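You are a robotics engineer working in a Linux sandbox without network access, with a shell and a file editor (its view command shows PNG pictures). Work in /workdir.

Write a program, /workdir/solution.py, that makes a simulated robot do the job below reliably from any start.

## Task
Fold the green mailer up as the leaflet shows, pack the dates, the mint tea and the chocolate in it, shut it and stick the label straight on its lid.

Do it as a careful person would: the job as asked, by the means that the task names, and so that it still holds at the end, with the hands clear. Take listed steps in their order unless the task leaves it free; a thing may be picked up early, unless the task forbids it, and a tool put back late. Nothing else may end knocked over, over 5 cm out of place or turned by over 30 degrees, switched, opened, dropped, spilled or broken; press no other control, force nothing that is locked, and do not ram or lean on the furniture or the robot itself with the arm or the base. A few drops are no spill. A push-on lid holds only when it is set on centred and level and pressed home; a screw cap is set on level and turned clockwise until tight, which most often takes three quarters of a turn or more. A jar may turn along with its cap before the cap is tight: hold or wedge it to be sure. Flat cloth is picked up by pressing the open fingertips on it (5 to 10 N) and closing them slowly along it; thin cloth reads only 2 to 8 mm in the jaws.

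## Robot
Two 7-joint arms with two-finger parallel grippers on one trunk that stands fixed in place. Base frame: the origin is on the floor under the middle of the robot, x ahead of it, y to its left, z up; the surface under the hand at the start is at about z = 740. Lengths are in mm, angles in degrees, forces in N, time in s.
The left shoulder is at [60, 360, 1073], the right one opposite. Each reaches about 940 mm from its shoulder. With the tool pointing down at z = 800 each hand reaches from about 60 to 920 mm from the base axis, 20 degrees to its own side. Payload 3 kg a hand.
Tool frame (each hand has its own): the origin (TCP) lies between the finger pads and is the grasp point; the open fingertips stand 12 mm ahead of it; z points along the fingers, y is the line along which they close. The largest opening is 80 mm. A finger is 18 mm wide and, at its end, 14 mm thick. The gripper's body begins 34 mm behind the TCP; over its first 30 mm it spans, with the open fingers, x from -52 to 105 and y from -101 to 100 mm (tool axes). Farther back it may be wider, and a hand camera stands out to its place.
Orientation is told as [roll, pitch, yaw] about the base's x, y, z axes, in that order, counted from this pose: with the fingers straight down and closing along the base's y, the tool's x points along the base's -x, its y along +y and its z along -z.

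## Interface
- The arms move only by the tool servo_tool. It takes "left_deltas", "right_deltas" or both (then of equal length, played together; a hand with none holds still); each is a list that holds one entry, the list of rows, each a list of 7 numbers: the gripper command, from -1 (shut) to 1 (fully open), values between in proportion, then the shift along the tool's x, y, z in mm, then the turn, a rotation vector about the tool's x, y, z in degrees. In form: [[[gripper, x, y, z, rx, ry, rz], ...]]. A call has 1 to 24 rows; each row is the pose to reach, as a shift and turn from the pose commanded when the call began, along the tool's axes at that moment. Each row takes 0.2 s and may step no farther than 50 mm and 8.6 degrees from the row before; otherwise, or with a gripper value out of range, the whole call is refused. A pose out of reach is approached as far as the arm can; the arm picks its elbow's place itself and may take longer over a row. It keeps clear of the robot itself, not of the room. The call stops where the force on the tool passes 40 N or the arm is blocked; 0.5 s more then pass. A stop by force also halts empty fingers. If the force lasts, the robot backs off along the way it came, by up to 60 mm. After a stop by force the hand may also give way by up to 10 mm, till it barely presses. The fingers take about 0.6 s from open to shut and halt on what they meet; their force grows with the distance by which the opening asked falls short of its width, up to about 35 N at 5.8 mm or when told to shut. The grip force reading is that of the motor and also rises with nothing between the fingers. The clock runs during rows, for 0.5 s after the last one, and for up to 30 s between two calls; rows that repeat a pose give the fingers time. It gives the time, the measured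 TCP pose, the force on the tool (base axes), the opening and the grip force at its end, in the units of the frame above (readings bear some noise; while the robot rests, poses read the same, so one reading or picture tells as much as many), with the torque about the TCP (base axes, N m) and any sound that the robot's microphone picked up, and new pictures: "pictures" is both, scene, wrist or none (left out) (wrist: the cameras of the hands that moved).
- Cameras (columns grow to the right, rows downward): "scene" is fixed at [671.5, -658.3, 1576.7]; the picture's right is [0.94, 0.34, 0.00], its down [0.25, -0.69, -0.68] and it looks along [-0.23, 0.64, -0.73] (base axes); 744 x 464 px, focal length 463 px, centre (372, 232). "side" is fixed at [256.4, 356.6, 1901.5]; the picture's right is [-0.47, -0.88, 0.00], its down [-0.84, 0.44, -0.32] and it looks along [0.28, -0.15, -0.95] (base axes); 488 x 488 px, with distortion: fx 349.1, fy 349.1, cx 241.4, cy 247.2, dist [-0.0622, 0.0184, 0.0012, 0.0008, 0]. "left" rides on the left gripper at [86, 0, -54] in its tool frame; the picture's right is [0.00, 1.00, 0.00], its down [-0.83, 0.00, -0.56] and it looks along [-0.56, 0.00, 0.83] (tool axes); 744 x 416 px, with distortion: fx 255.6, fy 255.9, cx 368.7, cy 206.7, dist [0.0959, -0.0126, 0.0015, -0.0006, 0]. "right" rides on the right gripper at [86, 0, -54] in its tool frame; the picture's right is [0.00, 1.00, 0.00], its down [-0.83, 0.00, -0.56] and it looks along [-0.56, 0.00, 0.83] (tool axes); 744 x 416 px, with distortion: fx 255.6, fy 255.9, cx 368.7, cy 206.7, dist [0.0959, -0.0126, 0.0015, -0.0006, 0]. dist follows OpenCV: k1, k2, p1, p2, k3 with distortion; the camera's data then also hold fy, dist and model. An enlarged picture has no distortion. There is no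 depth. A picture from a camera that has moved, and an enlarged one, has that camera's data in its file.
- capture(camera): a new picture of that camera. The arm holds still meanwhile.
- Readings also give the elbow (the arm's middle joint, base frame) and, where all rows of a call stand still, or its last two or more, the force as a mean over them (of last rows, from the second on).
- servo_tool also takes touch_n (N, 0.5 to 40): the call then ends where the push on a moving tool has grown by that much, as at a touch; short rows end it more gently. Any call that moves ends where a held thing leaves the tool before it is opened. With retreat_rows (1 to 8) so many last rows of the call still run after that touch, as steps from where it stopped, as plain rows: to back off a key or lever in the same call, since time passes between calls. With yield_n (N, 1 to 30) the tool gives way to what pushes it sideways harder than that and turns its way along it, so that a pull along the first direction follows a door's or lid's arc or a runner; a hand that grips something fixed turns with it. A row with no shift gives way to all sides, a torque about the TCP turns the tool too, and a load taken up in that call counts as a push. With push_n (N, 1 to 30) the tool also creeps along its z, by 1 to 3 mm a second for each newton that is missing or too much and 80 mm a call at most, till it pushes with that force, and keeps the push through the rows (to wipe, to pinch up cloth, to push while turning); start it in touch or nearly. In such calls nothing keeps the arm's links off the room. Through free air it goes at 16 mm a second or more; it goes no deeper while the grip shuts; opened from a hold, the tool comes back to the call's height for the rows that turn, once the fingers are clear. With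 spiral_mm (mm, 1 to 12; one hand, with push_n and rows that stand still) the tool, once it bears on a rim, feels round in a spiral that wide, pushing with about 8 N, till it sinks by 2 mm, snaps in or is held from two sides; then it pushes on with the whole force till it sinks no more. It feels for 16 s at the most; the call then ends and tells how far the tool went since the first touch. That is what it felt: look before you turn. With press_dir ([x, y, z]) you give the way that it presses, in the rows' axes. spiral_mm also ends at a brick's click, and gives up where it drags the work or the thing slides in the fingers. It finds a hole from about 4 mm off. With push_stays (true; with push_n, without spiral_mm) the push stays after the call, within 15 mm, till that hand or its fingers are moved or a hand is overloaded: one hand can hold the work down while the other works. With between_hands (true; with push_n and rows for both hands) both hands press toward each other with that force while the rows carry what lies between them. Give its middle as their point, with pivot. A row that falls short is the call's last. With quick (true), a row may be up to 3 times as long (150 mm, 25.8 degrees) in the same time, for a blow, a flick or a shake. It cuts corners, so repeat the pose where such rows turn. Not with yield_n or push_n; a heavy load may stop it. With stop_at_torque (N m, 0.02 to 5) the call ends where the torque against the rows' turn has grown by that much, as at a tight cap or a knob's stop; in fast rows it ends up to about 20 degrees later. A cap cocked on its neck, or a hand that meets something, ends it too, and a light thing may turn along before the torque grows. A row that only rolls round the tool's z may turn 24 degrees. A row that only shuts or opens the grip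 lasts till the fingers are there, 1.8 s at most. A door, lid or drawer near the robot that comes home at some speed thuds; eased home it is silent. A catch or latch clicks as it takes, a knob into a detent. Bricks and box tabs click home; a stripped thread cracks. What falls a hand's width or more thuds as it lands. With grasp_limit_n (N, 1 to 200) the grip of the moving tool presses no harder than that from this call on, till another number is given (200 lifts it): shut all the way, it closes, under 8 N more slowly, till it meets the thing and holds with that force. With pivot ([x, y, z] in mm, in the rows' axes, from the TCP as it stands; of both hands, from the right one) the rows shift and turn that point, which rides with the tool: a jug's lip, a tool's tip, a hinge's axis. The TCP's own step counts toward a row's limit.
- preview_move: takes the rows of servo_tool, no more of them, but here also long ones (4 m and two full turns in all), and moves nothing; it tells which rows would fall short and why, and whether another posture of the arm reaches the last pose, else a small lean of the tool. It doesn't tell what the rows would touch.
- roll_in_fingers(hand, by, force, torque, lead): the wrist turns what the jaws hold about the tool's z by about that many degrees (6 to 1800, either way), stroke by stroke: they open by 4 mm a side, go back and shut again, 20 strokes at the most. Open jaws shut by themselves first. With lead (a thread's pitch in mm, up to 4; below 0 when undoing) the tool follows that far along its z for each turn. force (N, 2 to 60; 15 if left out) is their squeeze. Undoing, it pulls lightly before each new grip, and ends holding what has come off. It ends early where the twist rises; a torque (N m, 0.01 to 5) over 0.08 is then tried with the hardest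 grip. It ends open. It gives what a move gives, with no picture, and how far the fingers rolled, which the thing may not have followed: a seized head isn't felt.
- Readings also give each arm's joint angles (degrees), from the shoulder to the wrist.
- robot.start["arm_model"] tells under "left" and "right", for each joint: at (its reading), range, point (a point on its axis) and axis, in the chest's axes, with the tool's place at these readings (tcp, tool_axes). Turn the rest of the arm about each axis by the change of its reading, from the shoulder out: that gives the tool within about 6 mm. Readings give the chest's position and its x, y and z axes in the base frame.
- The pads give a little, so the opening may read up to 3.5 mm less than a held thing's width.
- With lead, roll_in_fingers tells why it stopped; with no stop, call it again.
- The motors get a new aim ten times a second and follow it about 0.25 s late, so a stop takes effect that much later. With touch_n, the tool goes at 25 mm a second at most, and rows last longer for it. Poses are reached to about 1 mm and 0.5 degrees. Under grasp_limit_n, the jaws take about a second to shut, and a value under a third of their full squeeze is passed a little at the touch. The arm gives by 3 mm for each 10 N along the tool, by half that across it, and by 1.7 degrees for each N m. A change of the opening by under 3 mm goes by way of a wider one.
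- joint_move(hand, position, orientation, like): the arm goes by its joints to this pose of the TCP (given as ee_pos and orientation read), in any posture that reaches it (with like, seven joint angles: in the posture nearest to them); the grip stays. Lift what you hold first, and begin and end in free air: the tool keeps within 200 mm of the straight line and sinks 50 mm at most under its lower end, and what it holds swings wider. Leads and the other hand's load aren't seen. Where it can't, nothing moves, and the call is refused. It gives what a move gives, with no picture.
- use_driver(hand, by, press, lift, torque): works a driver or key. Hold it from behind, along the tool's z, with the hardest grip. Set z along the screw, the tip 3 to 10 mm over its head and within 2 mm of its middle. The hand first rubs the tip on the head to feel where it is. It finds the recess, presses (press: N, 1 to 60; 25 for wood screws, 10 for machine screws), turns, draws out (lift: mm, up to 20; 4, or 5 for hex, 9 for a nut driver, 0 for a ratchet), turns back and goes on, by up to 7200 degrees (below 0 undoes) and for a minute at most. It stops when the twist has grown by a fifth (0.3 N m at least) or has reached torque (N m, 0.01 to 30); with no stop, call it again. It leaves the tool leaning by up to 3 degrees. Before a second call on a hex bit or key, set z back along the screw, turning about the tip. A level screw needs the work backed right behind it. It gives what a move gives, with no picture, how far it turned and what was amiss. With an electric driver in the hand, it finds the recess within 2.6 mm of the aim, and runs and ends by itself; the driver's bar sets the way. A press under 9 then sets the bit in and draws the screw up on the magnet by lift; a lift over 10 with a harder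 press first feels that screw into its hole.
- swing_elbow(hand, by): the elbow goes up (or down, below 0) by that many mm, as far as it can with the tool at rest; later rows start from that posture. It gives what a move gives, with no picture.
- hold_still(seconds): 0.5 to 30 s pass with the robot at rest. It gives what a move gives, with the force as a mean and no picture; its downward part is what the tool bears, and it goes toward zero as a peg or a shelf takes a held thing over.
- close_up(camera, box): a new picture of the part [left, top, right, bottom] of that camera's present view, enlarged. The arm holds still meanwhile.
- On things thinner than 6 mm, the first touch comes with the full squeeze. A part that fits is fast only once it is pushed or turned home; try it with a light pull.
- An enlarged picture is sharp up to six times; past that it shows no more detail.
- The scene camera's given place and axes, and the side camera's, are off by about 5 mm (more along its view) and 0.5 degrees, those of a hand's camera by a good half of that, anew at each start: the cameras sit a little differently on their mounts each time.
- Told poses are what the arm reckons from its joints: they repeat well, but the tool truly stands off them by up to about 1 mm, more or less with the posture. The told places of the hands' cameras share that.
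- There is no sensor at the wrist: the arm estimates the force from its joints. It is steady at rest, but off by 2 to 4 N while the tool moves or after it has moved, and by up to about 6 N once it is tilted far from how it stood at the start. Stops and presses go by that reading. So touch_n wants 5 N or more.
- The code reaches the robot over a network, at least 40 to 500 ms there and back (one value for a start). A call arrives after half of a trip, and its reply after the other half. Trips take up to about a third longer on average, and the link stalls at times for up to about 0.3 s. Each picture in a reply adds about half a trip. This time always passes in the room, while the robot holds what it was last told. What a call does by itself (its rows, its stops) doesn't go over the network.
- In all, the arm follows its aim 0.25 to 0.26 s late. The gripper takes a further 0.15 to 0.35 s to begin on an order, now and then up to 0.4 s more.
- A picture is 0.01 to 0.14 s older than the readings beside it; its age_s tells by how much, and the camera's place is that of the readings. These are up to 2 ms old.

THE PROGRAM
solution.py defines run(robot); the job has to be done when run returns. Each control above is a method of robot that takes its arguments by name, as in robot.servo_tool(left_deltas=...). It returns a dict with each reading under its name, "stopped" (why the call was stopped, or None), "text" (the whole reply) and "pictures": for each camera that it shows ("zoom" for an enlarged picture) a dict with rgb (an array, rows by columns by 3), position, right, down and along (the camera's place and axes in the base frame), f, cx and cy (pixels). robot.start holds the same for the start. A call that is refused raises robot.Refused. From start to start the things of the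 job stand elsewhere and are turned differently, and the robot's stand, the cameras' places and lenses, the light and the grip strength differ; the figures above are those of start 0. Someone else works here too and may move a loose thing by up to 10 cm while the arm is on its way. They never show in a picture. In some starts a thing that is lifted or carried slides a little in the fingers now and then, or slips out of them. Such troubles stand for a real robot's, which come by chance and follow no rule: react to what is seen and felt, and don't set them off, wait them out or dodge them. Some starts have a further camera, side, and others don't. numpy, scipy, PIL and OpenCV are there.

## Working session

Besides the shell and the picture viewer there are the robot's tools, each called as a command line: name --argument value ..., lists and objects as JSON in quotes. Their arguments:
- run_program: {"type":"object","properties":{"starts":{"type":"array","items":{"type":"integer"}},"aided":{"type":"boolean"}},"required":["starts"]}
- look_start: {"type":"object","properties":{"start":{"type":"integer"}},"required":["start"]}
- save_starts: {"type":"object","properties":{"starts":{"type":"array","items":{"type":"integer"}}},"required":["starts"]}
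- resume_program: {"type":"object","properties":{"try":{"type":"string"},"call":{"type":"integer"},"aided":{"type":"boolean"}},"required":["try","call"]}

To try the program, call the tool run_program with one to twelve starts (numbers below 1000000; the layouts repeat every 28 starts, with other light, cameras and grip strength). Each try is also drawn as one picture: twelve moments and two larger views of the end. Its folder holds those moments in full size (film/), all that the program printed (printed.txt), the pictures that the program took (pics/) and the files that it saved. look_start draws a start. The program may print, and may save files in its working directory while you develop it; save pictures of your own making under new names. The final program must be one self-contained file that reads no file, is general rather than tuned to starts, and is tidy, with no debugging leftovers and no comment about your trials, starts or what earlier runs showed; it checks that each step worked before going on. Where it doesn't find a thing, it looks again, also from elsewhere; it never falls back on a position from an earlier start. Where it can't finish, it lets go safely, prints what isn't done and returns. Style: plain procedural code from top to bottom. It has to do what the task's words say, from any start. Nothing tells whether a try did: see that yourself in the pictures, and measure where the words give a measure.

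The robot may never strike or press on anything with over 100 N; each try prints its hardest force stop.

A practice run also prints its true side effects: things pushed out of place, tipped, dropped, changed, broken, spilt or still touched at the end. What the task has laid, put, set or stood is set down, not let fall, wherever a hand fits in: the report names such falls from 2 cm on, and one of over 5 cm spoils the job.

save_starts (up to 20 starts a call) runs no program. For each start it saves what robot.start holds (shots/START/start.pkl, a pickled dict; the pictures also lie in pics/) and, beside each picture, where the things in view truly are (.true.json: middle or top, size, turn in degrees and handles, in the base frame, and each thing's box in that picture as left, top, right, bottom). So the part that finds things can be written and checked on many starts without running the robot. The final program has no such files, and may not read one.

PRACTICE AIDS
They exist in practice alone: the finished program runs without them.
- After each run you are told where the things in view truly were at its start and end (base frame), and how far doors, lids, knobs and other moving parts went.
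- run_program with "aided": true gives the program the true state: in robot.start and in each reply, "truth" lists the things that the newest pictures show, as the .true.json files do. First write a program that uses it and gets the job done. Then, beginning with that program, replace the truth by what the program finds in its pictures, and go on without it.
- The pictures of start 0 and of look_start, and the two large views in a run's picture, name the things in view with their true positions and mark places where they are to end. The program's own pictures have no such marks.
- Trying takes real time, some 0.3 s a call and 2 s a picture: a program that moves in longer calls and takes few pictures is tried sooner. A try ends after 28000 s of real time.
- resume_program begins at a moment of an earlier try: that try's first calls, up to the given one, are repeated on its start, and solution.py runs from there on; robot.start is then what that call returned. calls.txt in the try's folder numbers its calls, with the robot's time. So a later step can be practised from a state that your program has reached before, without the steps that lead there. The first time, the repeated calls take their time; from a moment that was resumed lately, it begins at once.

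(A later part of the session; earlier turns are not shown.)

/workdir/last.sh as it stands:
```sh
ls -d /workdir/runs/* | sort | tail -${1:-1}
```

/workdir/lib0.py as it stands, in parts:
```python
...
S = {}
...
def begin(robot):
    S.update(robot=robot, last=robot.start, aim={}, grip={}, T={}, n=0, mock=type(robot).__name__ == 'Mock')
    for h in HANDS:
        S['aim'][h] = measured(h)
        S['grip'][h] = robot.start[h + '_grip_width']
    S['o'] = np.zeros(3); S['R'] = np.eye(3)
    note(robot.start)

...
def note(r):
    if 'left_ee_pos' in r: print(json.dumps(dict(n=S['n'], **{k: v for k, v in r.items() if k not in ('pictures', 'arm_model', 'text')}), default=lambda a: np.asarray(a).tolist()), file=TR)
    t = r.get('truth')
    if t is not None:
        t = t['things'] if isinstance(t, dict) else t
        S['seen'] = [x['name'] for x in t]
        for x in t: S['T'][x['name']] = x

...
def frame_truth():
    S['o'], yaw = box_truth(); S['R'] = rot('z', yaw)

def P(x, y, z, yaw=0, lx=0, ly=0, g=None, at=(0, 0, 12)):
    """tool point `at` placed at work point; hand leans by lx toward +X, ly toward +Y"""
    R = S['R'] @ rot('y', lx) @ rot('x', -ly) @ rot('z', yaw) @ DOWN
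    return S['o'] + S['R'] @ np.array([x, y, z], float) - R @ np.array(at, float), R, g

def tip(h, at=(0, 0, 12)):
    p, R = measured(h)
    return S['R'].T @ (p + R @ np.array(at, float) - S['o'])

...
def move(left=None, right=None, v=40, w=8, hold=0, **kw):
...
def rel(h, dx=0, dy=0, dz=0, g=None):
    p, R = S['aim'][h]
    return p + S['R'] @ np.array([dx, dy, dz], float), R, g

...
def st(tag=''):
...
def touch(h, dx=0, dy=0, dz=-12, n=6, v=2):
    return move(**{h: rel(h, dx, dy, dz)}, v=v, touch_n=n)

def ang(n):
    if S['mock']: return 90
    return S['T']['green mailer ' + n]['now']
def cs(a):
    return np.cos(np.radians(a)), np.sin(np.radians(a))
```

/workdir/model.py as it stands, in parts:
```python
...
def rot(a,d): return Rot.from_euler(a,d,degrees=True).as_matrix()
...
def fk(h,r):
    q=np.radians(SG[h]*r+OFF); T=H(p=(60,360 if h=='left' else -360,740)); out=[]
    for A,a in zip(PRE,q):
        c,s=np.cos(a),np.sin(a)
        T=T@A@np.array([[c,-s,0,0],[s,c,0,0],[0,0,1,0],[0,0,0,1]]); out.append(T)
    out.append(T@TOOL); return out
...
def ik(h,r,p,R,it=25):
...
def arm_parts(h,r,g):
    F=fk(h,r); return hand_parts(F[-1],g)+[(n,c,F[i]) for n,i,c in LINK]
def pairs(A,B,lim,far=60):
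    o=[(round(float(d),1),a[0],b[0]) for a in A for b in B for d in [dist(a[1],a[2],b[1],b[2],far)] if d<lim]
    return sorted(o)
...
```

```bash
cd /workdir; python3 - <<'E'
from model import *
import json,re
def skel(h,q):
    F=fk(h,np.array(q)); P=[F[1][:3,3],F[3][:3,3],F[5][:3,3],F[6][:3,3],F[7][:3,3]-100*F[7][:3,2],F[7][:3,3]]
    return [np.linspace(a,b,30) for a,b in zip(P,P[1:])]
def sd(ql,qr):
    A,B=skel('left',ql),skel('right',qr)
    return sorted((round(cKDTree(a).query(b)[0].min()),i,j) for i,a in enumerate(A) for j,b in enumerate(B))[:3]
for run,n in (('010',10),('011',25),('013',19),('013',37),('012',18)):
    for l in open(f'runs/{run}_start4/trace.jsonl'):
        d=json.loads(l)
        if d['n']==n: print(run,n,sd(d['left_joint angles'],d['right_joint angles']))
rows=[json.loads(l) for l in open('runs/010_start4/prev.jsonl')]
for r in rows[:9]+rows[36:45]+rows[54:63]+rows[72:75]:
    m=re.search(r'short by ([\d.]+)',r['r']['text'])
    if not m: continue
    R=rot('x',-r['R'].get('ly',0))@rot('z',r['R']['yaw'])@np.diag([-1,1,-1]); q=np.array(r['qr'])
    for y in np.linspace(-300,150-float(m[1]),10): q,_,_=ik('right',q,np.array([520+r['x'],y,890])-12*R[:,2],R)
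    print(tuple(r['L'].values()),tuple(r['R'].values()),r['x'],sd(r['ql'],q)[:2],pairs(arm_parts('left',np.array(r['ql']),0),arm_parts('right',q,0),70)[:2])
E
```

```text
010 10 [(131, 1, 2), (131, 1, 3), (185, 1, 4)]
011 25 [(209, 2, 3), (210, 1, 3), (213, 1, 2)]
013 19 [(200, 1, 3), (201, 1, 2), (201, 2, 3)]
013 37 [(189, 4, 4), (229, 3, 4), (241, 4, 3)]
012 18 [(202, 4, 4), (215, 3, 4), (217, 1, 3)]
(-180,) (0,) -120 [(160, 2, 2), (160, 2, 3)] [(42.8, 'blk', 'body'), (43.6, 'body', 'blk')]
(-180,) (0,) 0 [(149, 3, 3), (149, 4, 3)] [(-25.1, 'body', 'body'), (-14.5, 'body', 'plug')]
(-180,) (0,) 120 [(151, 2, 2), (151, 3, 2)] [(-20.3, 'l6', 'l5b'), (-6.3, 'body', 'cam')]
(-180,) (90,) -120 [(162, 2, 2), (162, 2, 3)] [(-4.7, 'body', 'body'), (3.2, 'body', 'l7')]
(-180,) (90,) 0 [(149, 3, 3), (149, 4, 3)] [(-3.8, 'body', 'blk'), (2.4, 'plug', 'l7')]
(-180,) (90,) 120 [(157, 3, 2), (158, 2, 2)] [(-11.4, 'l6', 'l5b'), (-0.9, 'body', 'plug')]
(-180,) (90, -25) -120 [(118, 4, 4), (128, 4, 3)] [(-12.4, 'body', 'body'), (-4.4, 'blk', 'body')]
(-180,) (90, -25) 0 [(78, 4, 4), (117, 3, 4)] [(-23.1, 'body', 'blk'), (-22.3, 'body', 'body')]
(-180,) (90, -25) 120 [(131, 4, 4), (151, 3, 4)] [(-19.4, 'l6', 'l5b'), (-3.0, 'body', 'plug')]
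(-90,) (0,) -120 [(165, 2, 2), (165, 2, 3)] [(-1.4, 'body', 'body'), (8.5, 'body', 'plug')]
(-90,) (0,) 0 [(104, 4, 4), (105, 3, 2)] [(-24.1, 'blk', 'body'), (-22.5, 'body', 'body')]
(-90,) (0,) 120 [(141, 2, 2), (141, 3, 2)] [(-30.5, 'l6', 'l5b'), (-6.1, 'l7', 'l5b')]
(-90,) (90,) -120 [(166, 2, 2), (166, 2, 3)] [(49.1, 'body', 'blk'), (49.3, 'blk', 'body')]
(-90,) (90,) 0 [(104, 4, 4), (105, 3, 2)] [(0.3, 'blk', 'blk'), (16.9, 'l7', 'l6')]
(-90,) (90,) 120 [(148, 2, 2), (148, 3, 2)] [(-21.3, 'l6', 'l5b'), (2.1, 'l7', 'l5b')]
(-90,) (90, -25) -120 [(119, 4, 4), (131, 4, 3)] [(-2.1, 'body', 'body'), (-1.2, 'body', 'blk')]
(-90,) (90, -25) 0 [(27, 4, 4), (68, 4, 3)] [(-23.4, 'blk', 'body'), (-22.8, 'body', 'blk')]
(-90,) (90, -25) 120 [(125, 4, 4), (130, 3, 1)] [(-36.8, 'l6', 'l5b'), (-3.1, 'l7', 'l5b')]
(-90, 25) (0,) -120 [(136, 4, 4), (149, 1, 2)] [(-8.5, 'body', 'body'), (7.3, 'body', 'plug')]
(-90, 25) (0,) 0 [(89, 4, 4), (119, 4, 3)] [(-25.0, 'blk', 'body'), (-12.4, 'body', 'body')]
(-90, 25) (0,) 120 [(133, 4, 4), (150, 4, 3)] [(-2.3, 'body', 'body'), (-1.3, 'plug', 'body')]
(-90, 25) (90,) -120 [(136, 4, 4), (149, 1, 2)] [(17.8, 'body', 'blk'), (21.8, 'blk', 'body')]
(-90, 25) (90,) 0 [(89, 4, 4), (119, 4, 3)] [(8.7, 'blk', 'blk'), (30.5, 'blk', 'l7')]
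(-90, 25) (90,) 120 [(133, 4, 4), (150, 4, 3)] [(6.0, 'body', 'blk'), (6.5, 'blk', 'body')]
(-90, 25) (90, -25) 0 [(4, 4, 4), (58, 4, 3)] [(-26.1, 'blk', 'body'), (-25.8, 'body', 'blk')]
(-90, 25) (90, -25) 120 [(124, 4, 4), (134, 4, 3)] [(-23.0, 'body', 'body'), (-3.2, 'fin+', 'body')]
(0,) (0,) -120 [(166, 2, 2), (166, 2, 3)] [(11.1, 'cam', 'body'), (11.2, 'cam', 'plug')]
(0,) (0,) 0 [(155, 2, 2), (155, 2, 3)] [(-25.5, 'body', 'body'), (-14.4, 'body', 'plug')]
(0,) (0,) 120 [(147, 2, 2), (147, 3, 2)] [(-24.2, 'l6', 'l5b'), (-9.9, 'body', 'cam')]
```

```bash
cd /workdir
cat >> lib0.py <<'E'

def press(h, x, y, d=9, **kw):
    lift = 9 + 0.3 * abs(kw.get('ly', 0))
    move(**{h: P(x, y, lift, **kw)}); touch(h)
    z = tip(h)[2]
    move(**{h: rel(h, dx=-0.3 * d, dz=-d)}, v=2, hold=1)
    return z
E
cat > exp/e6.py <<'E'
def run(robot):
    begin(robot); frame_truth()
    Y=-50
    move(left=[P(30,300,200,-100),P(20,250,150,-180,g=80)],right=[P(-100,Y,60,90,g=0)],v=50,w=8.5)
    move(right=P(-100,Y,8,90)); touch('right'); st('card')
    z0=tip('right')[2]-2.7
    kw=dict(yaw=90,g=0,at=(0,-15,12))
    move(right=[P(-100,Y,12,90),P(-130,Y,12,**kw),P(-130,Y,4,**kw)],left=P(0,95,60,-180))
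    press('left',0,95,yaw=-180); st('press')
    move(right=P(-130,Y,z0,**kw),v=1.5)
    r=70.5
    move(right=P(-51.3-r,Y,z0,**kw),hold=2,v=1.5); st('pre')
    for aa in ((3,6,10),(15,20),(25,30),(35,40),(45,50),(55,60),(65,70),(75,80)):
        move(right=[P(-51.3-r*cs(a)[0],Y,z0+r*cs(a)[1]-max(0,a-50)/4,lx=-max(0,a-40)/2,**kw) for a in aa],v=3); st(f'a{aa[-1]}')
    if ang('front wall')<40: return
    move(right=P(-135,Y,62,lx=-20,**kw),v=10); st(f'rel')
    move(left=[rel('left',dz=80),P(0,300,150,-90)])
    a=50 if S['mock'] else ang('front wall'); frame_truth()
    def G(a,r=62,g=None):
        return P(-51.3-r*cs(a)[0],-40,1.5+r*cs(a)[1],90,lx=max(a,50)-90,g=g,at=(0,0,3))
    move(right=[P(-140,-40,90,90,lx=-30,g=30),G(a,95,30),G(a)])
    move(right=G(a,g=0),hold=3); st('pinch')
    for b in (90,115,140,170,90,60,115):
        move(right=[G(x) for x in np.linspace(a,b,int(abs(b-a)/4)+2)[1:]]); st(f'to {b}')
        b2=ang('front wall') if not S['mock'] else b
        move(right=G(b2,g=80),hold=4); st('open')
        a=b if S['mock'] else ang('front wall')
        move(right=G(a),hold=3); frame_truth(); st('free'); a=b if S['mock'] else ang('front wall')
        move(right=[G(a),G(a,g=0)],hold=4)
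    move(right=G(a,g=80),hold=3)
    for i in range(2):
        if not S['mock']: S['last']=robot.hold_still(seconds=15); note(S['last']); st('creep')
E
cat lib0.py exp/e6.py > solution.py; python3 mock.py 9
```

```text
4 line [155]  arms(20.2, 'body', 'l7', 4)
5 line [156, 144]  arms(26.7, 'body', 'body', 1)
6 line [156, 144, 134]  arms(26.7, 'body', 'body', 0)
7 line [156, 146]  arms(26.5, 'body', 'body', 4)
8 line [157]  arms(26.4, 'body', 'body', 2)
9 line [159]  arms(25.5, 'body', 'body', 6)
10 line [161]  arms(24.6, 'plug', 'body', 5)
11 line [161]  arms(23.5, 'plug', 'body', 4)
12 line [161]  arms(23.0, 'plug', 'body', 5)
13 line [161]  arms(22.4, 'plug', 'body', 5)
14 line [161]  arms(22.4, 'plug', 'body', 0)
15 line [161]  arms(21.9, 'plug', 'body', 3)
16 line [161]  arms(21.5, 'plug', 'body', 2)
17 line [161]  arms(22.1, 'plug', 'body', 0)
18 line [163]  arms(23.6, 'plug', 'body', 0)
19 line [164]  limit(5, 'left', 'j4')
30 line [171]  table(-9,body,R)
31 line [173]  table(-9,body,R)
32 line [175]  table(-9,body,R)
33 line [176]  table(-9,body,R)
34 line [171]  table(-79,body,R)
35 line [173]  table(-79,body,R)
36 line [175]  table(-79,body,R)
37 line [176]  table(-79,body,R)
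38 line [171]  table(-71,body,R)
42 line [171]  SHORT((45.6), 'right', 7) limit(0, 'right', 'j6')
43 line [173]  SHORT((42.9), 'right', 0) limit(0, 'right', 'j6')
44 line [175]  SHORT((41.0), 'right', 3) limit(0, 'right', 'j6')
45 line [176]  SHORT((41.0), 'right', 5) limit(0, 'right', 'j6')
46 line [171]  SHORT((2.8), 'right', 0) limit(0, 'right', 'j6')
calls 50 time 103
```

```bash
cd /workdir && ls && cat lib0.py && ls exp runs
```

```text
exp
last.sh
lib0.py
mock.py
model.py
pics
runs
shots
show.sh
solution.py
start0
summ.py
vz.py
import json
import numpy as np
import cv2
from PIL import Image
from scipy.spatial.transform import Rotation as Rot

HANDS = ('left', 'right')
DOWN = np.diag([-1.0, 1.0, -1.0])
S = {}
LOG = open('log.txt', 'w', buffering=1)
def log(*a):
    print(*a, file=LOG)

def rot(axis, deg):
    return Rot.from_euler(axis, deg, degrees=True).as_matrix()

def measured(h):
    r = S['last']
    return np.array(r[h + '_ee_pos'], float), rot('xyz', r[h + '_orientation']) @ DOWN

def begin(robot):
    S.update(robot=robot, last=robot.start, aim={}, grip={}, T={}, n=0, mock=type(robot).__name__ == 'Mock')
    for h in HANDS:
        S['aim'][h] = measured(h)
        S['grip'][h] = robot.start[h + '_grip_width']
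    S['o'] = np.zeros(3); S['R'] = np.eye(3)
    note(robot.start)

TR = open('trace.jsonl', 'w', buffering=1)
def note(r):
    if 'left_ee_pos' in r: print(json.dumps(dict(n=S['n'], **{k: v for k, v in r.items() if k not in ('pictures', 'arm_model', 'text')}), default=lambda a: np.asarray(a).tolist()), file=TR)
    t = r.get('truth')
    if t is not None:
        t = t['things'] if isinstance(t, dict) else t
        S['seen'] = [x['name'] for x in t]
        for x in t: S['T'][x['name']] = x

def box_truth():
    m = S['T']['green mailer']
    c = np.array(m['centre'][:2]); yaw = m['yaw'] + 90
    return np.array([c[0], c[1], 740.0]), yaw

def frame_truth():
    S['o'], yaw = box_truth(); S['R'] = rot('z', yaw)

def P(x, y, z, yaw=0, lx=0, ly=0, g=None, at=(0, 0, 12)):
    """tool point `at` placed at work point; hand leans by lx toward +X, ly toward +Y"""
    R = S['R'] @ rot('y', lx) @ rot('x', -ly) @ rot('z', yaw) @ DOWN
    return S['o'] + S['R'] @ np.array([x, y, z], float) - R @ np.array(at, float), R, g

def tip(h, at=(0, 0, 12)):
    p, R = measured(h)
    return S['R'].T @ (p + R @ np.array(at, float) - S['o'])

def force(h):
    return S['R'].T @ np.array(S['last'][h + '_contact_force'])

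def move(left=None, right=None, v=40, w=8, hold=0, **kw):
    ways = {h: (x if isinstance(x, list) else [x]) for h, x in (('left', left), ('right', right)) if x is not None}
    n = max(len(x) for x in ways.values())
    rows = {h: [] for h in ways}
    cur = {h: S['aim'][h] + (S['grip'][h],) for h in ways}
    for i in range(n):
        nxt = {h: x[min(i, len(x) - 1)] for h, x in ways.items()}
        rv = {h: Rot.from_matrix(cur[h][1].T @ nxt[h][1]).as_rotvec() for h in ways}
        k = max(1, *[int(np.ceil(max(np.linalg.norm(nxt[h][0] - cur[h][0]) / v, np.degrees(np.linalg.norm(rv[h])) / w) - 1e-6)) for h in ways])
        for h in ways:
            g = cur[h][2] if nxt[h][2] is None else nxt[h][2]
            for j in range(1, k + 1):
                s = j / k
                rows[h].append((cur[h][0] + s * (nxt[h][0] - cur[h][0]), cur[h][1] @ Rot.from_rotvec(s * rv[h]).as_matrix(), g))
            cur[h] = rows[h][-1]
    for h in ways: rows[h] += [rows[h][-1]] * hold
    total = len(rows[h])
    for a in range(0, total, 24):
        args = {}
        for h in ways:
            p0, R0 = S['aim'][h]
            args[h + '_deltas'] = [[[float(np.clip(g / 40 - 1, -1, 1))] + (R0.T @ (p - p0)).tolist() + Rot.from_matrix(R0.T @ R).as_rotvec(degrees=True).tolist() for p, R, g in rows[h][a:a + 24]]]
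        r = S['last'] = S['robot'].servo_tool(**args, **kw); S['n'] += 1
        note(r)
        extra = [l for l in r['text'].split('\n') if not l.startswith(('left_', 'right_', 'chest', 'clock', 'left joints', 'right joints', 'head pan', 'stops so far'))]
        if extra and 'as much as was asked' not in extra[0]: log('   !', S['n'], ' | '.join(extra)[:200])
        for h in ways:
            p, R, g = rows[h][a:a + 24][-1]
            S['grip'][h] = g
            S['aim'][h] = (p, R)
            if r['stopped'] or 'push_n' in kw or 'yield_n' in kw:
                S['aim'][h] = measured(h)
        if r['stopped']:
            return r['stopped']
    return None

def rel(h, dx=0, dy=0, dz=0, g=None):
    p, R = S['aim'][h]
    return p + S['R'] @ np.array([dx, dy, dz], float), R, g

def short(n):
    return ''.join(w[0] for w in n.split()[2:]).upper()

def st(tag=''):
    m = S['T'].get('green mailer')
    s = f"[{S['n']}] {tag} t={S['last']['clock']:.0f}"
    for h in HANDS:
        s += f" {h[0].upper()}{np.round(tip(h), 1).tolist()} F{np.round(force(h)).astype(int).tolist()} g{S['last'][h + '_grip_width']:.0f}".replace(', ', ',')
    if m:
        c = S['R'].T @ (np.array(m['centre']) - S['o'])
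        s += f" box{np.round(c).astype(int).tolist()} y{m['yaw']:.0f} t{m['tilt']} ".replace(', ', ',')
        s += ' '.join(f"{short(n)}={S['T'][n]['now']:.0f}" for n in sorted(S['seen']) if 'now' in S['T'][n] and abs(S['T'][n]['now']) >= 1)
    log(s)

def keep(r, k, n):
    p = r['pictures'][k]
    Image.fromarray(p['rgb']).save(n + '.png')
    json.dump({a: (np.asarray(b).tolist()) for a, b in p.items() if a != 'rgb'}, open(n + '.json', 'w'))

def snap(n, cam='scene', at=(30, 0, 60), size=260):
    if S['mock']: return
    c = S.get('cam_' + cam) if cam in ('scene', 'side') else None
    if c is None:
        c = (S['robot'].start.get('pictures') or {}).get(cam) if cam in ('scene', 'side') else None
        if c is None:
            r = S['robot'].capture(camera=cam); S['n'] += 1; note(r)
            c = r['pictures'][cam]
            if cam in HANDS: return keep(r, cam, n)
        S['cam_' + cam] = c
    q = np.array([c['right'], c['down'], c['along']]) @ (S['o'] + S['R'] @ np.array(at, float) - c['position'])
    u, v, d = c['cx'] + c['f'] * q[0] / q[2], c['cy'] + c['f'] * q[1] / q[2], c['f'] * size / q[2]
    hh, ww = c['rgb'].shape[:2]
    r = S['robot'].close_up(camera=cam, box=[int(max(0, u - d)), int(max(0, v - d * hh / ww)), int(min(ww, u + d)), int(min(hh, v + d * hh / ww))]); S['n'] += 1
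    note(r); keep(r, 'zoom', n)

def touch(h, dx=0, dy=0, dz=-12, n=6, v=2):
    return move(**{h: rel(h, dx, dy, dz)}, v=v, touch_n=n)

def ang(n):
    if S['mock']: return 90
    return S['T']['green mailer ' + n]['now']
def cs(a):
    return np.cos(np.radians(a)), np.sin(np.radians(a))

def press(h, x, y, d=9, **kw):
    lift = 9 + 0.3 * abs(kw.get('ly', 0))
    move(**{h: P(x, y, lift, **kw)}); touch(h)
    z = tip(h)[2]
    move(**{h: rel(h, dx=-0.3 * d, dz=-d)}, v=2, hold=1)
    return z
exp:
e1.py
e2.py
e3.py
e4.py
e5.py
e6.py

runs:
003_start2
004_start2
005_start25
006_start4
007_start4
008_start4
009_start4
010_start4
011_start4
012_start4
013_start4
```

```bash
cd /workdir && cat model.py && cat mock.py && cat exp/e6.py && cat show.sh
```

```text
import numpy as np, cv2
from scipy.spatial.transform import Rotation as Rot
from scipy.spatial import ConvexHull, cKDTree
def rot(a,d): return Rot.from_euler(a,d,degrees=True).as_matrix()
def H(R=np.eye(3),p=(0,0,0)):
    T=np.eye(4); T[:3,:3]=R; T[:3,3]=p; return T
DH=[(0,333,0),(0,0,-90),(0,316,90),(82.5,0,90),(-82.5,384,-90),(0,0,90),(88,0,90)]
PRE=[H(rot('x',al))@H(p=(a,0,d)) for a,d,al in DH]
SG={'right':np.array([1,1,1,-1,1,-1,1.]),'left':np.array([-1,1,-1,-1,-1,-1,-1.])}
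OFF=np.array([0,0,0,0,0,180,0.])
RANGE=np.array([[-164,164],[-99,99],[-164,164],[6,174],[-164,164],[-33,179],[-209,119.]])
TOOL=H(rot('z',180),(0,0,207))
def fk(h,r):
    q=np.radians(SG[h]*r+OFF); T=H(p=(60,360 if h=='left' else -360,740)); out=[]
    for A,a in zip(PRE,q):
        c,s=np.cos(a),np.sin(a)
        T=T@A@np.array([[c,-s,0,0],[s,c,0,0],[0,0,1,0],[0,0,0,1]]); out.append(T)
    out.append(T@TOOL); return out
REST=np.array([0,0,0,130,0,50,0.])
def ik(h,r,p,R,it=25):
    r=np.array(r,float)
    for k in range(it):
        F=fk(h,r); T=F[-1]
        e=np.r_[(p-T[:3,3])/300,Rot.from_matrix(R@T[:3,:3].T).as_rotvec()]
        if k>1 and np.abs(e).max()<3e-4: break
        J=np.array([np.r_[np.cross(f[:3,2],T[:3,3]-f[:3,3])/300,f[:3,2]]*s for f,s in zip(F,SG[h])]).T
        Ji=J.T@np.linalg.inv(J@J.T+1e-3*np.eye(6))
        d=np.degrees(Ji@e)
        if k==0: d+=0.03*(np.eye(7)-Ji@J)@(REST-r)
        r=np.clip(r+np.clip(d,-15,15),RANGE[:,0],RANGE[:,1])
    return r,np.linalg.norm(e[:3])*300,np.degrees(np.linalg.norm(e[3:]))
def boxp(x,y,z): return np.array([[a,b,c] for a in x for b in y for c in z],float)
def cyl(c,ax,r,l0,l1,n=14):
    a=np.arange(n)*2*np.pi/n; i=[k for k in range(3) if k!=ax]; o=[]
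    for l in (l0,l1):
        P=np.zeros((n,3)); P[:,i[0]]=r*np.cos(a); P[:,i[1]]=r*np.sin(a); P[:,ax]=l; o.append(P+c)
    return np.vstack(o)
class Cv:
    def __init__(s,V,step=8):
        h=ConvexHull(V); s.V=np.asarray(V,float); s.F=h.simplices; s.N=h.equations[:,:3]; s.E=np.unique(h.equations.round(5),axis=0); pts=[]
        for f in s.F:
            A,B,C=s.V[f]; n=int(max(np.linalg.norm(A-B),np.linalg.norm(A-C),np.linalg.norm(B-C))/step*1.5)+1
            i,j=np.meshgrid(np.arange(n+1),np.arange(n+1)); m=i+j<=n
            pts.append(A+np.outer(i[m]/n,B-A)+np.outer(j[m]/n,C-A))
        P=np.vstack(pts); _,k=np.unique((P/step*1.3).round(),axis=0,return_index=True); s.P=np.vstack([P[k],s.V[h.vertices]])
        s.c=(s.V.max(0)+s.V.min(0))/2; s.r=np.linalg.norm(s.V-s.c,axis=1).max()
def dist(a,Ta,b,Tb,far=60):
    T=np.linalg.inv(Tb)@Ta
    d=np.linalg.norm(T[:3,:3]@a.c+T[:3,3]-b.c)-a.r-b.r
    if d>far: return d
    V=a.V@T[:3,:3].T+T[:3,3]; d=(V@b.E[:,:3].T+b.E[:,3]).min(0).max()
    if d>far: return d
    P=a.P@T[:3,:3].T+T[:3,3]; d1=(P@b.E[:,:3].T+b.E[:,3]).max(1).min()
    Q=(b.P-T[:3,3])@T[:3,:3]; d2=(Q@a.E[:,:3].T+a.E[:,3]).max(1).min()
    return min(d1,d2) if min(d1,d2)<3 else max(d1,d2)
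Z=np.zeros(3)
FING=np.vstack([boxp((-6.5,6.5),(0,15),(12,)),boxp((-8.8,8.8),(0,15),(9.5,-6))])
FING2=np.vstack([boxp((-8.8,8.8),(8,15.5),(-6,)),boxp((-10.5,10.5),(11,26),(-23,-34))])
CAM=boxp((-13,13),(-13,13),(-26,0))@rot('y',-34).T+[86,0,-54]+[0,0,-3]
HAND=dict(body=Cv(np.vstack([boxp((-16,16),(-97,97),(-34,)),boxp((-20,20),(-101,101),(-42,)),boxp((-21,21),(-100,100),(-100,)),boxp((-31,31),(-15,15),(-92,-100))]),6),
  blk=Cv(boxp((-52,-28),(-17,17),(-45,-80)),5),cam=Cv(CAM,5),
  stalk=Cv(np.vstack([boxp((28,),(-5,5),(-88,-98)),boxp((84,),(-5,5),(-66,-76))]),4),
  l7=Cv(np.vstack([cyl(Z,2,44,-107,-156),boxp((-20,20),(-92,),(-105,-135))])),plug=Cv(boxp((-8,8),(40,103),(-95,-126))))
FP=[Cv(FING,3),Cv(FING*[1,-1,1],3),Cv(FING2,3),Cv(FING2*[1,-1,1],3)]
LINK=[('l4',3,Cv(np.vstack([cyl(Z,2,55,-55,105),cyl(np.array([-82.5,0,0]),1,55,40,124)]),14)),
 ('l5a',4,Cv(np.vstack([cyl(Z,2,55,-260,-215),boxp((-30,30),(60,112),(-120,))]),12)),
 ('l5b',4,Cv(np.vstack([boxp((-30,30),(60,112),(-120,)),cyl(Z,1,50,45,100),cyl(Z,1,32,100,128)]),10)),
 ('l6',5,Cv(np.vstack([cyl(Z,2,48,-44,50),cyl(np.array([88,0,0]),1,44,-51,78)]),10))]
def hand_parts(T,g):
    return [(n,c,T) for n,c in HAND.items()]+[(n,c,T@H(p=(0,s*g/2,0))) for n,c,s in zip(('tip+','tip-','fin+','fin-'),FP,(1,-1,1,-1))]
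def arm_parts(h,r,g):
    F=fk(h,r); return hand_parts(F[-1],g)+[(n,c,F[i]) for n,i,c in LINK]
def pairs(A,B,lim,far=60):
    o=[(round(float(d),1),a[0],b[0]) for a in A for b in B for d in [dist(a[1],a[2],b[1],b[2],far)] if d<lim]
    return sorted(o)
def slab(poly): return Cv(np.array([[x,y,z] for x,y in poly for z in (0,3)]),4)
def rect(x0,x1,y0,y1): return [(x0,y0),(x1,y0),(x1,y1),(x0,y1)]
PAN={'B':(None,None,None,slab(rect(-51.3,51.3,-103,103))),
 'FW':('B',(-51.3,0),(0,1),slab(rect(-124.3,-51.3,-100,100))),'BW':('B',(51.3,0),(0,-1),slab(rect(51.3,124.3,-100,100))),
 'L':('BW',(124.3,0),(0,-1),slab(rect(124.3,223.6,-92,92))),
 'TF':('L',(223.6,0),(0,-1),slab([(223.6,87),(223.6,-87),(270,87),(270,-87),(284,81),(284,-81),(290,67),(290,-67)]))}
for k,s in (('L',1),('R',-1)):
    m=lambda P:[(x,s*y) for x,y in P]
    ear=[(54.5,100),(122,100),(120.5,123),(106,146.5),(58,146.5),(54.5,143)]
    PAN[k+'FE']=('FW',(0,s*100),(s,0),slab(m([(-x,y) for x,y in ear])))
    PAN[k+'BE']=('BW',(0,s*100),(s,0),slab(m(ear)))
    PAN[k+'LW']=('L',(0,s*92),(s,0),slab(m([(126.5,92),(128,104),(134,119),(146,137),(168,155.5),(195,155.5),(217,92)])))
    PAN[k+'OW']=('B',(0,s*103),(s,0),slab(m(rect(-52.5,52.5,103,176))))
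    PAN[k+'WT']=(k+'OW',(0,s*176),(s,0),slab(m(rect(-48.5,48.5,176,183))))
    PAN[k+'IW']=(k+'WT',(0,s*183),(s,0),slab(m([(-48.5,183),(48.5,183),(45.5,253),(-45.5,253)])))
def box_parts(T,A):
    Ts={}
    for n,(par,p,ax,c) in PAN.items():
        if par is None: Ts[n]=T; continue
        p=np.array([p[0],p[1],1.5]); R=Rot.from_rotvec(np.array([ax[0],ax[1],0.])*np.radians(A.get(n,0))).as_matrix()
        Ts[n]=Ts[par]@H(R,p-R@p)
    return [(n,PAN[n][3],Ts[n]) for n in PAN]
def lowest(parts): return min(((c.V@T[2,:3]+T[2,3]).min()-740,n) for n,c,T in parts if not n.startswith('tip'))
def draw(parts,c,az,el,size=420,span=520):
    R=rot('z',az)@rot('y',el); f,l,u=R.T; im=np.full((size,size,3),255,np.uint8); zb=np.full((size,size),1e9)
    for n,cv,T in parts:
        V=cv.V@T[:3,:3].T+T[:3,3]-c; Q=np.c_[size/2-V@l*size/span,size/2-V@u*size/span,V@f]
        col=np.array((60,170,90) if n in PAN else (90,90,90) if n[:3] in('cam','blk','sta','tip') else (230,200,120) if n[0]=='_' else (215,215,230))
        for fa,N in zip(cv.F,cv.N@T[:3,:3].T):
            if N@f>-1e-3: continue
            m=np.zeros((size,size),np.uint8); cv2.fillConvexPoly(m,Q[fa,:2].round().astype(np.int32),1); y,x=np.nonzero(m)
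            try: k=np.linalg.solve(np.c_[Q[fa,:2],np.ones(3)],Q[fa,2])
            except Exception: continue
            z=np.clip(k[0]*x+k[1]*y+k[2],Q[fa,2].min(),Q[fa,2].max()); ok=z<zb[y,x]; zb[y[ok],x[ok]]=z[ok]; im[y[ok],x[ok]]=col*(0.65+0.35*N@np.array([-.4,.35,.85]))
    return im
"""kinematic dry run of solution.py: reach, arm-arm and table clearance.  usage: mock.py start|rundir:call"""
import sys,pickle,json,glob,os,runpy
from model import *
DOWN=np.diag([-1.,1,-1])
class Mock:
    class Refused(Exception): pass
    mock=True
    def __init__(s,a):
        if ':' in a:
            d,n=a.split(':'); rows=[json.loads(l) for l in open(glob.glob(f'/workdir/runs/{d}*')[0]+'/trace.jsonl')]
            T={}
            for r in rows:
                if r['n']<=int(n):
                    s.start=r
                    t=r.get('truth') or []
                    for x in (t['things'] if isinstance(t,dict) else t): T[x['name']]=x
        else:
            s.start=pickle.load(open(f'/workdir/shots/{a}/start.pkl','rb')); T={}
            for f in glob.glob(f'/workdir/shots/{a}/pics/*.true.json'):
                for t in json.load(open(f))['things']: T[t['name']]=t
        s.start['truth']=list(T.values()); s.n=0; s.t=0
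        s.q={h:np.array(s.start[h+'_joint angles']) for h in SG}; s.g={h:s.start[h+'_grip_width'] for h in SG}
        s.aim={h:(np.array(s.start[h+'_ee_pos']),rot('xyz',s.start[h+'_orientation'])@DOWN) for h in SG}
    def reply(s,stop=None):
        r=dict(stopped=stop,text='',clock=s.t,truth=s.start['truth'],pictures={})
        for h in SG:
            r[h+'_ee_pos']=s.aim[h][0].tolist(); r[h+'_orientation']=Rot.from_matrix(s.aim[h][1]@DOWN).as_euler('xyz',degrees=True).tolist()
            r[h+'_contact_force']=[0,0,0]; r[h+'_ft_torque']=[0,0,0]; r[h+'_grip_width']=s.g[h]; r[h+'_joint angles']=s.q[h].tolist(); r[h+'_grasp_force']=0
        return r
    def servo_tool(s,left_deltas=None,right_deltas=None,**kw):
        s.n+=1; D={h:d[0] for h,d in (('left',left_deltas),('right',right_deltas)) if d}; a0=dict(s.aim); best=(99,); low=(99,); err=(0,); lim=(99,)
        n=len(list(D.values())[0])
        if 'touch_n' in kw: n=(n+1)//2
        for i in range(n):
            for h,d in D.items():
                r=np.array(d[i]); pr=np.array(d[i-1]) if i else np.zeros(7)
                assert np.linalg.norm(r[1:4]-pr[1:4])<=50.01*(3 if kw.get('quick') else 1)
                s.aim[h]=(a0[h][0]+a0[h][1]@r[1:4],a0[h][1]@Rot.from_rotvec(r[4:],degrees=True).as_matrix()); s.g[h]=(r[0]+1)*40
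                s.q[h],ep,er=ik(h,s.q[h],*s.aim[h]); err=max(err,(round(ep+er,1),h,i))
                m=np.minimum(s.q[h]-RANGE[:,0],RANGE[:,1]-s.q[h]); m[3]=min(m[3],s.q[h][3]-32); lim=min(lim,(round(m.min()),h,'j%d'%(m.argmin()+1)))
            if i%2==0 or i==n-1:
                A,B=[arm_parts(h,s.q[h],s.g[h]) for h in ('left','right')]
                p=pairs(A,B,45,45)
                if p: best=min(best,p[0]+(i,))
                low=min(low,lowest(A)+('L',),lowest(B)+('R',))
        s.t+=n*.2+.8
        m=''
        if best[0]<35: m+=f' arms{best}'
        if low[0]<8: m+=f' table({low[0]:.0f},{low[1]},{low[2]})'
        if err[0]>1: m+=f' SHORT{err}'
        if lim[0]<6: m+=f' limit{lim}'
        if m:
            import traceback
            print(s.n,'line',[f.lineno for f in traceback.extract_stack() if 'solution' in f.filename][:-1],m.replace('np.float64',''))
        return s.reply('touch' if 'touch_n' in kw else None)
if __name__=='__main__':
    os.makedirs('/tmp/mock',exist_ok=True); os.chdir('/tmp/mock')
    m=Mock(sys.argv[1]); runpy.run_path('/workdir/solution.py')['run'](m); print('calls',m.n,'time',round(m.t))
def run(robot):
    begin(robot); frame_truth()
    Y=-50
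    move(left=[P(30,300,200,-100),P(20,250,150,-180,g=80)],right=[P(-100,Y,60,90,g=0)],v=50,w=8.5)
    move(right=P(-100,Y,8,90)); touch('right'); st('card')
    z0=tip('right')[2]-2.7
    kw=dict(yaw=90,g=0,at=(0,-15,12))
    move(right=[P(-100,Y,12,90),P(-130,Y,12,**kw),P(-130,Y,4,**kw)],left=P(0,95,60,-180))
    press('left',0,95,yaw=-180); st('press')
    move(right=P(-130,Y,z0,**kw),v=1.5)
    r=70.5
    move(right=P(-51.3-r,Y,z0,**kw),hold=2,v=1.5); st('pre')
    for aa in ((3,6,10),(15,20),(25,30),(35,40),(45,50),(55,60),(65,70),(75,80)):
        move(right=[P(-51.3-r*cs(a)[0],Y,z0+r*cs(a)[1]-max(0,a-50)/4,lx=-max(0,a-40)/2,**kw) for a in aa],v=3); st(f'a{aa[-1]}')
    if ang('front wall')<40: return
    move(right=P(-135,Y,62,lx=-20,**kw),v=10); st(f'rel')
    move(left=[rel('left',dz=80),P(0,300,150,-90)])
    a=50 if S['mock'] else ang('front wall'); frame_truth()
    def G(a,r=62,g=None):
        return P(-51.3-r*cs(a)[0],-40,1.5+r*cs(a)[1],90,lx=max(a,50)-90,g=g,at=(0,0,3))
    move(right=[P(-140,-40,90,90,lx=-30,g=30),G(a,95,30),G(a)])
    move(right=G(a,g=0),hold=3); st('pinch')
    for b in (90,115,140,170,90,60,115):
        move(right=[G(x) for x in np.linspace(a,b,int(abs(b-a)/4)+2)[1:]]); st(f'to {b}')
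        b2=ang('front wall') if not S['mock'] else b
        move(right=G(b2,g=80),hold=4); st('open')
        a=b if S['mock'] else ang('front wall')
        move(right=G(a),hold=3); frame_truth(); st('free'); a=b if S['mock'] else ang('front wall')
        move(right=[G(a),G(a,g=0)],hold=4)
    move(right=G(a,g=80),hold=3)
    for i in range(2):
        if not S['mock']: S['last']=robot.hold_still(seconds=15); note(S['last']); st('creep')
#!/bin/bash
# usage: show.sh [scale cols names...] : log of last run + contact sheet pics/a.png
cd /workdir; R=$(./last.sh); date +%T; echo $R; cat $R/log.txt
python3 - "$R" "$@" <<'P'
import sys,glob,os
from vz import *
R=sys.argv[1]; sc=float(sys.argv[2]) if len(sys.argv)>2 else 0.6; c=int(sys.argv[3]) if len(sys.argv)>3 else 3
fs=[f'{R}/{n}.png' for n in sys.argv[4:]] or sorted(f for f in glob.glob(R+'/*.png') if 'film' not in f)
if fs: sheet(fs,'pics/a.png',min(c,len(fs)),sc)
P
```

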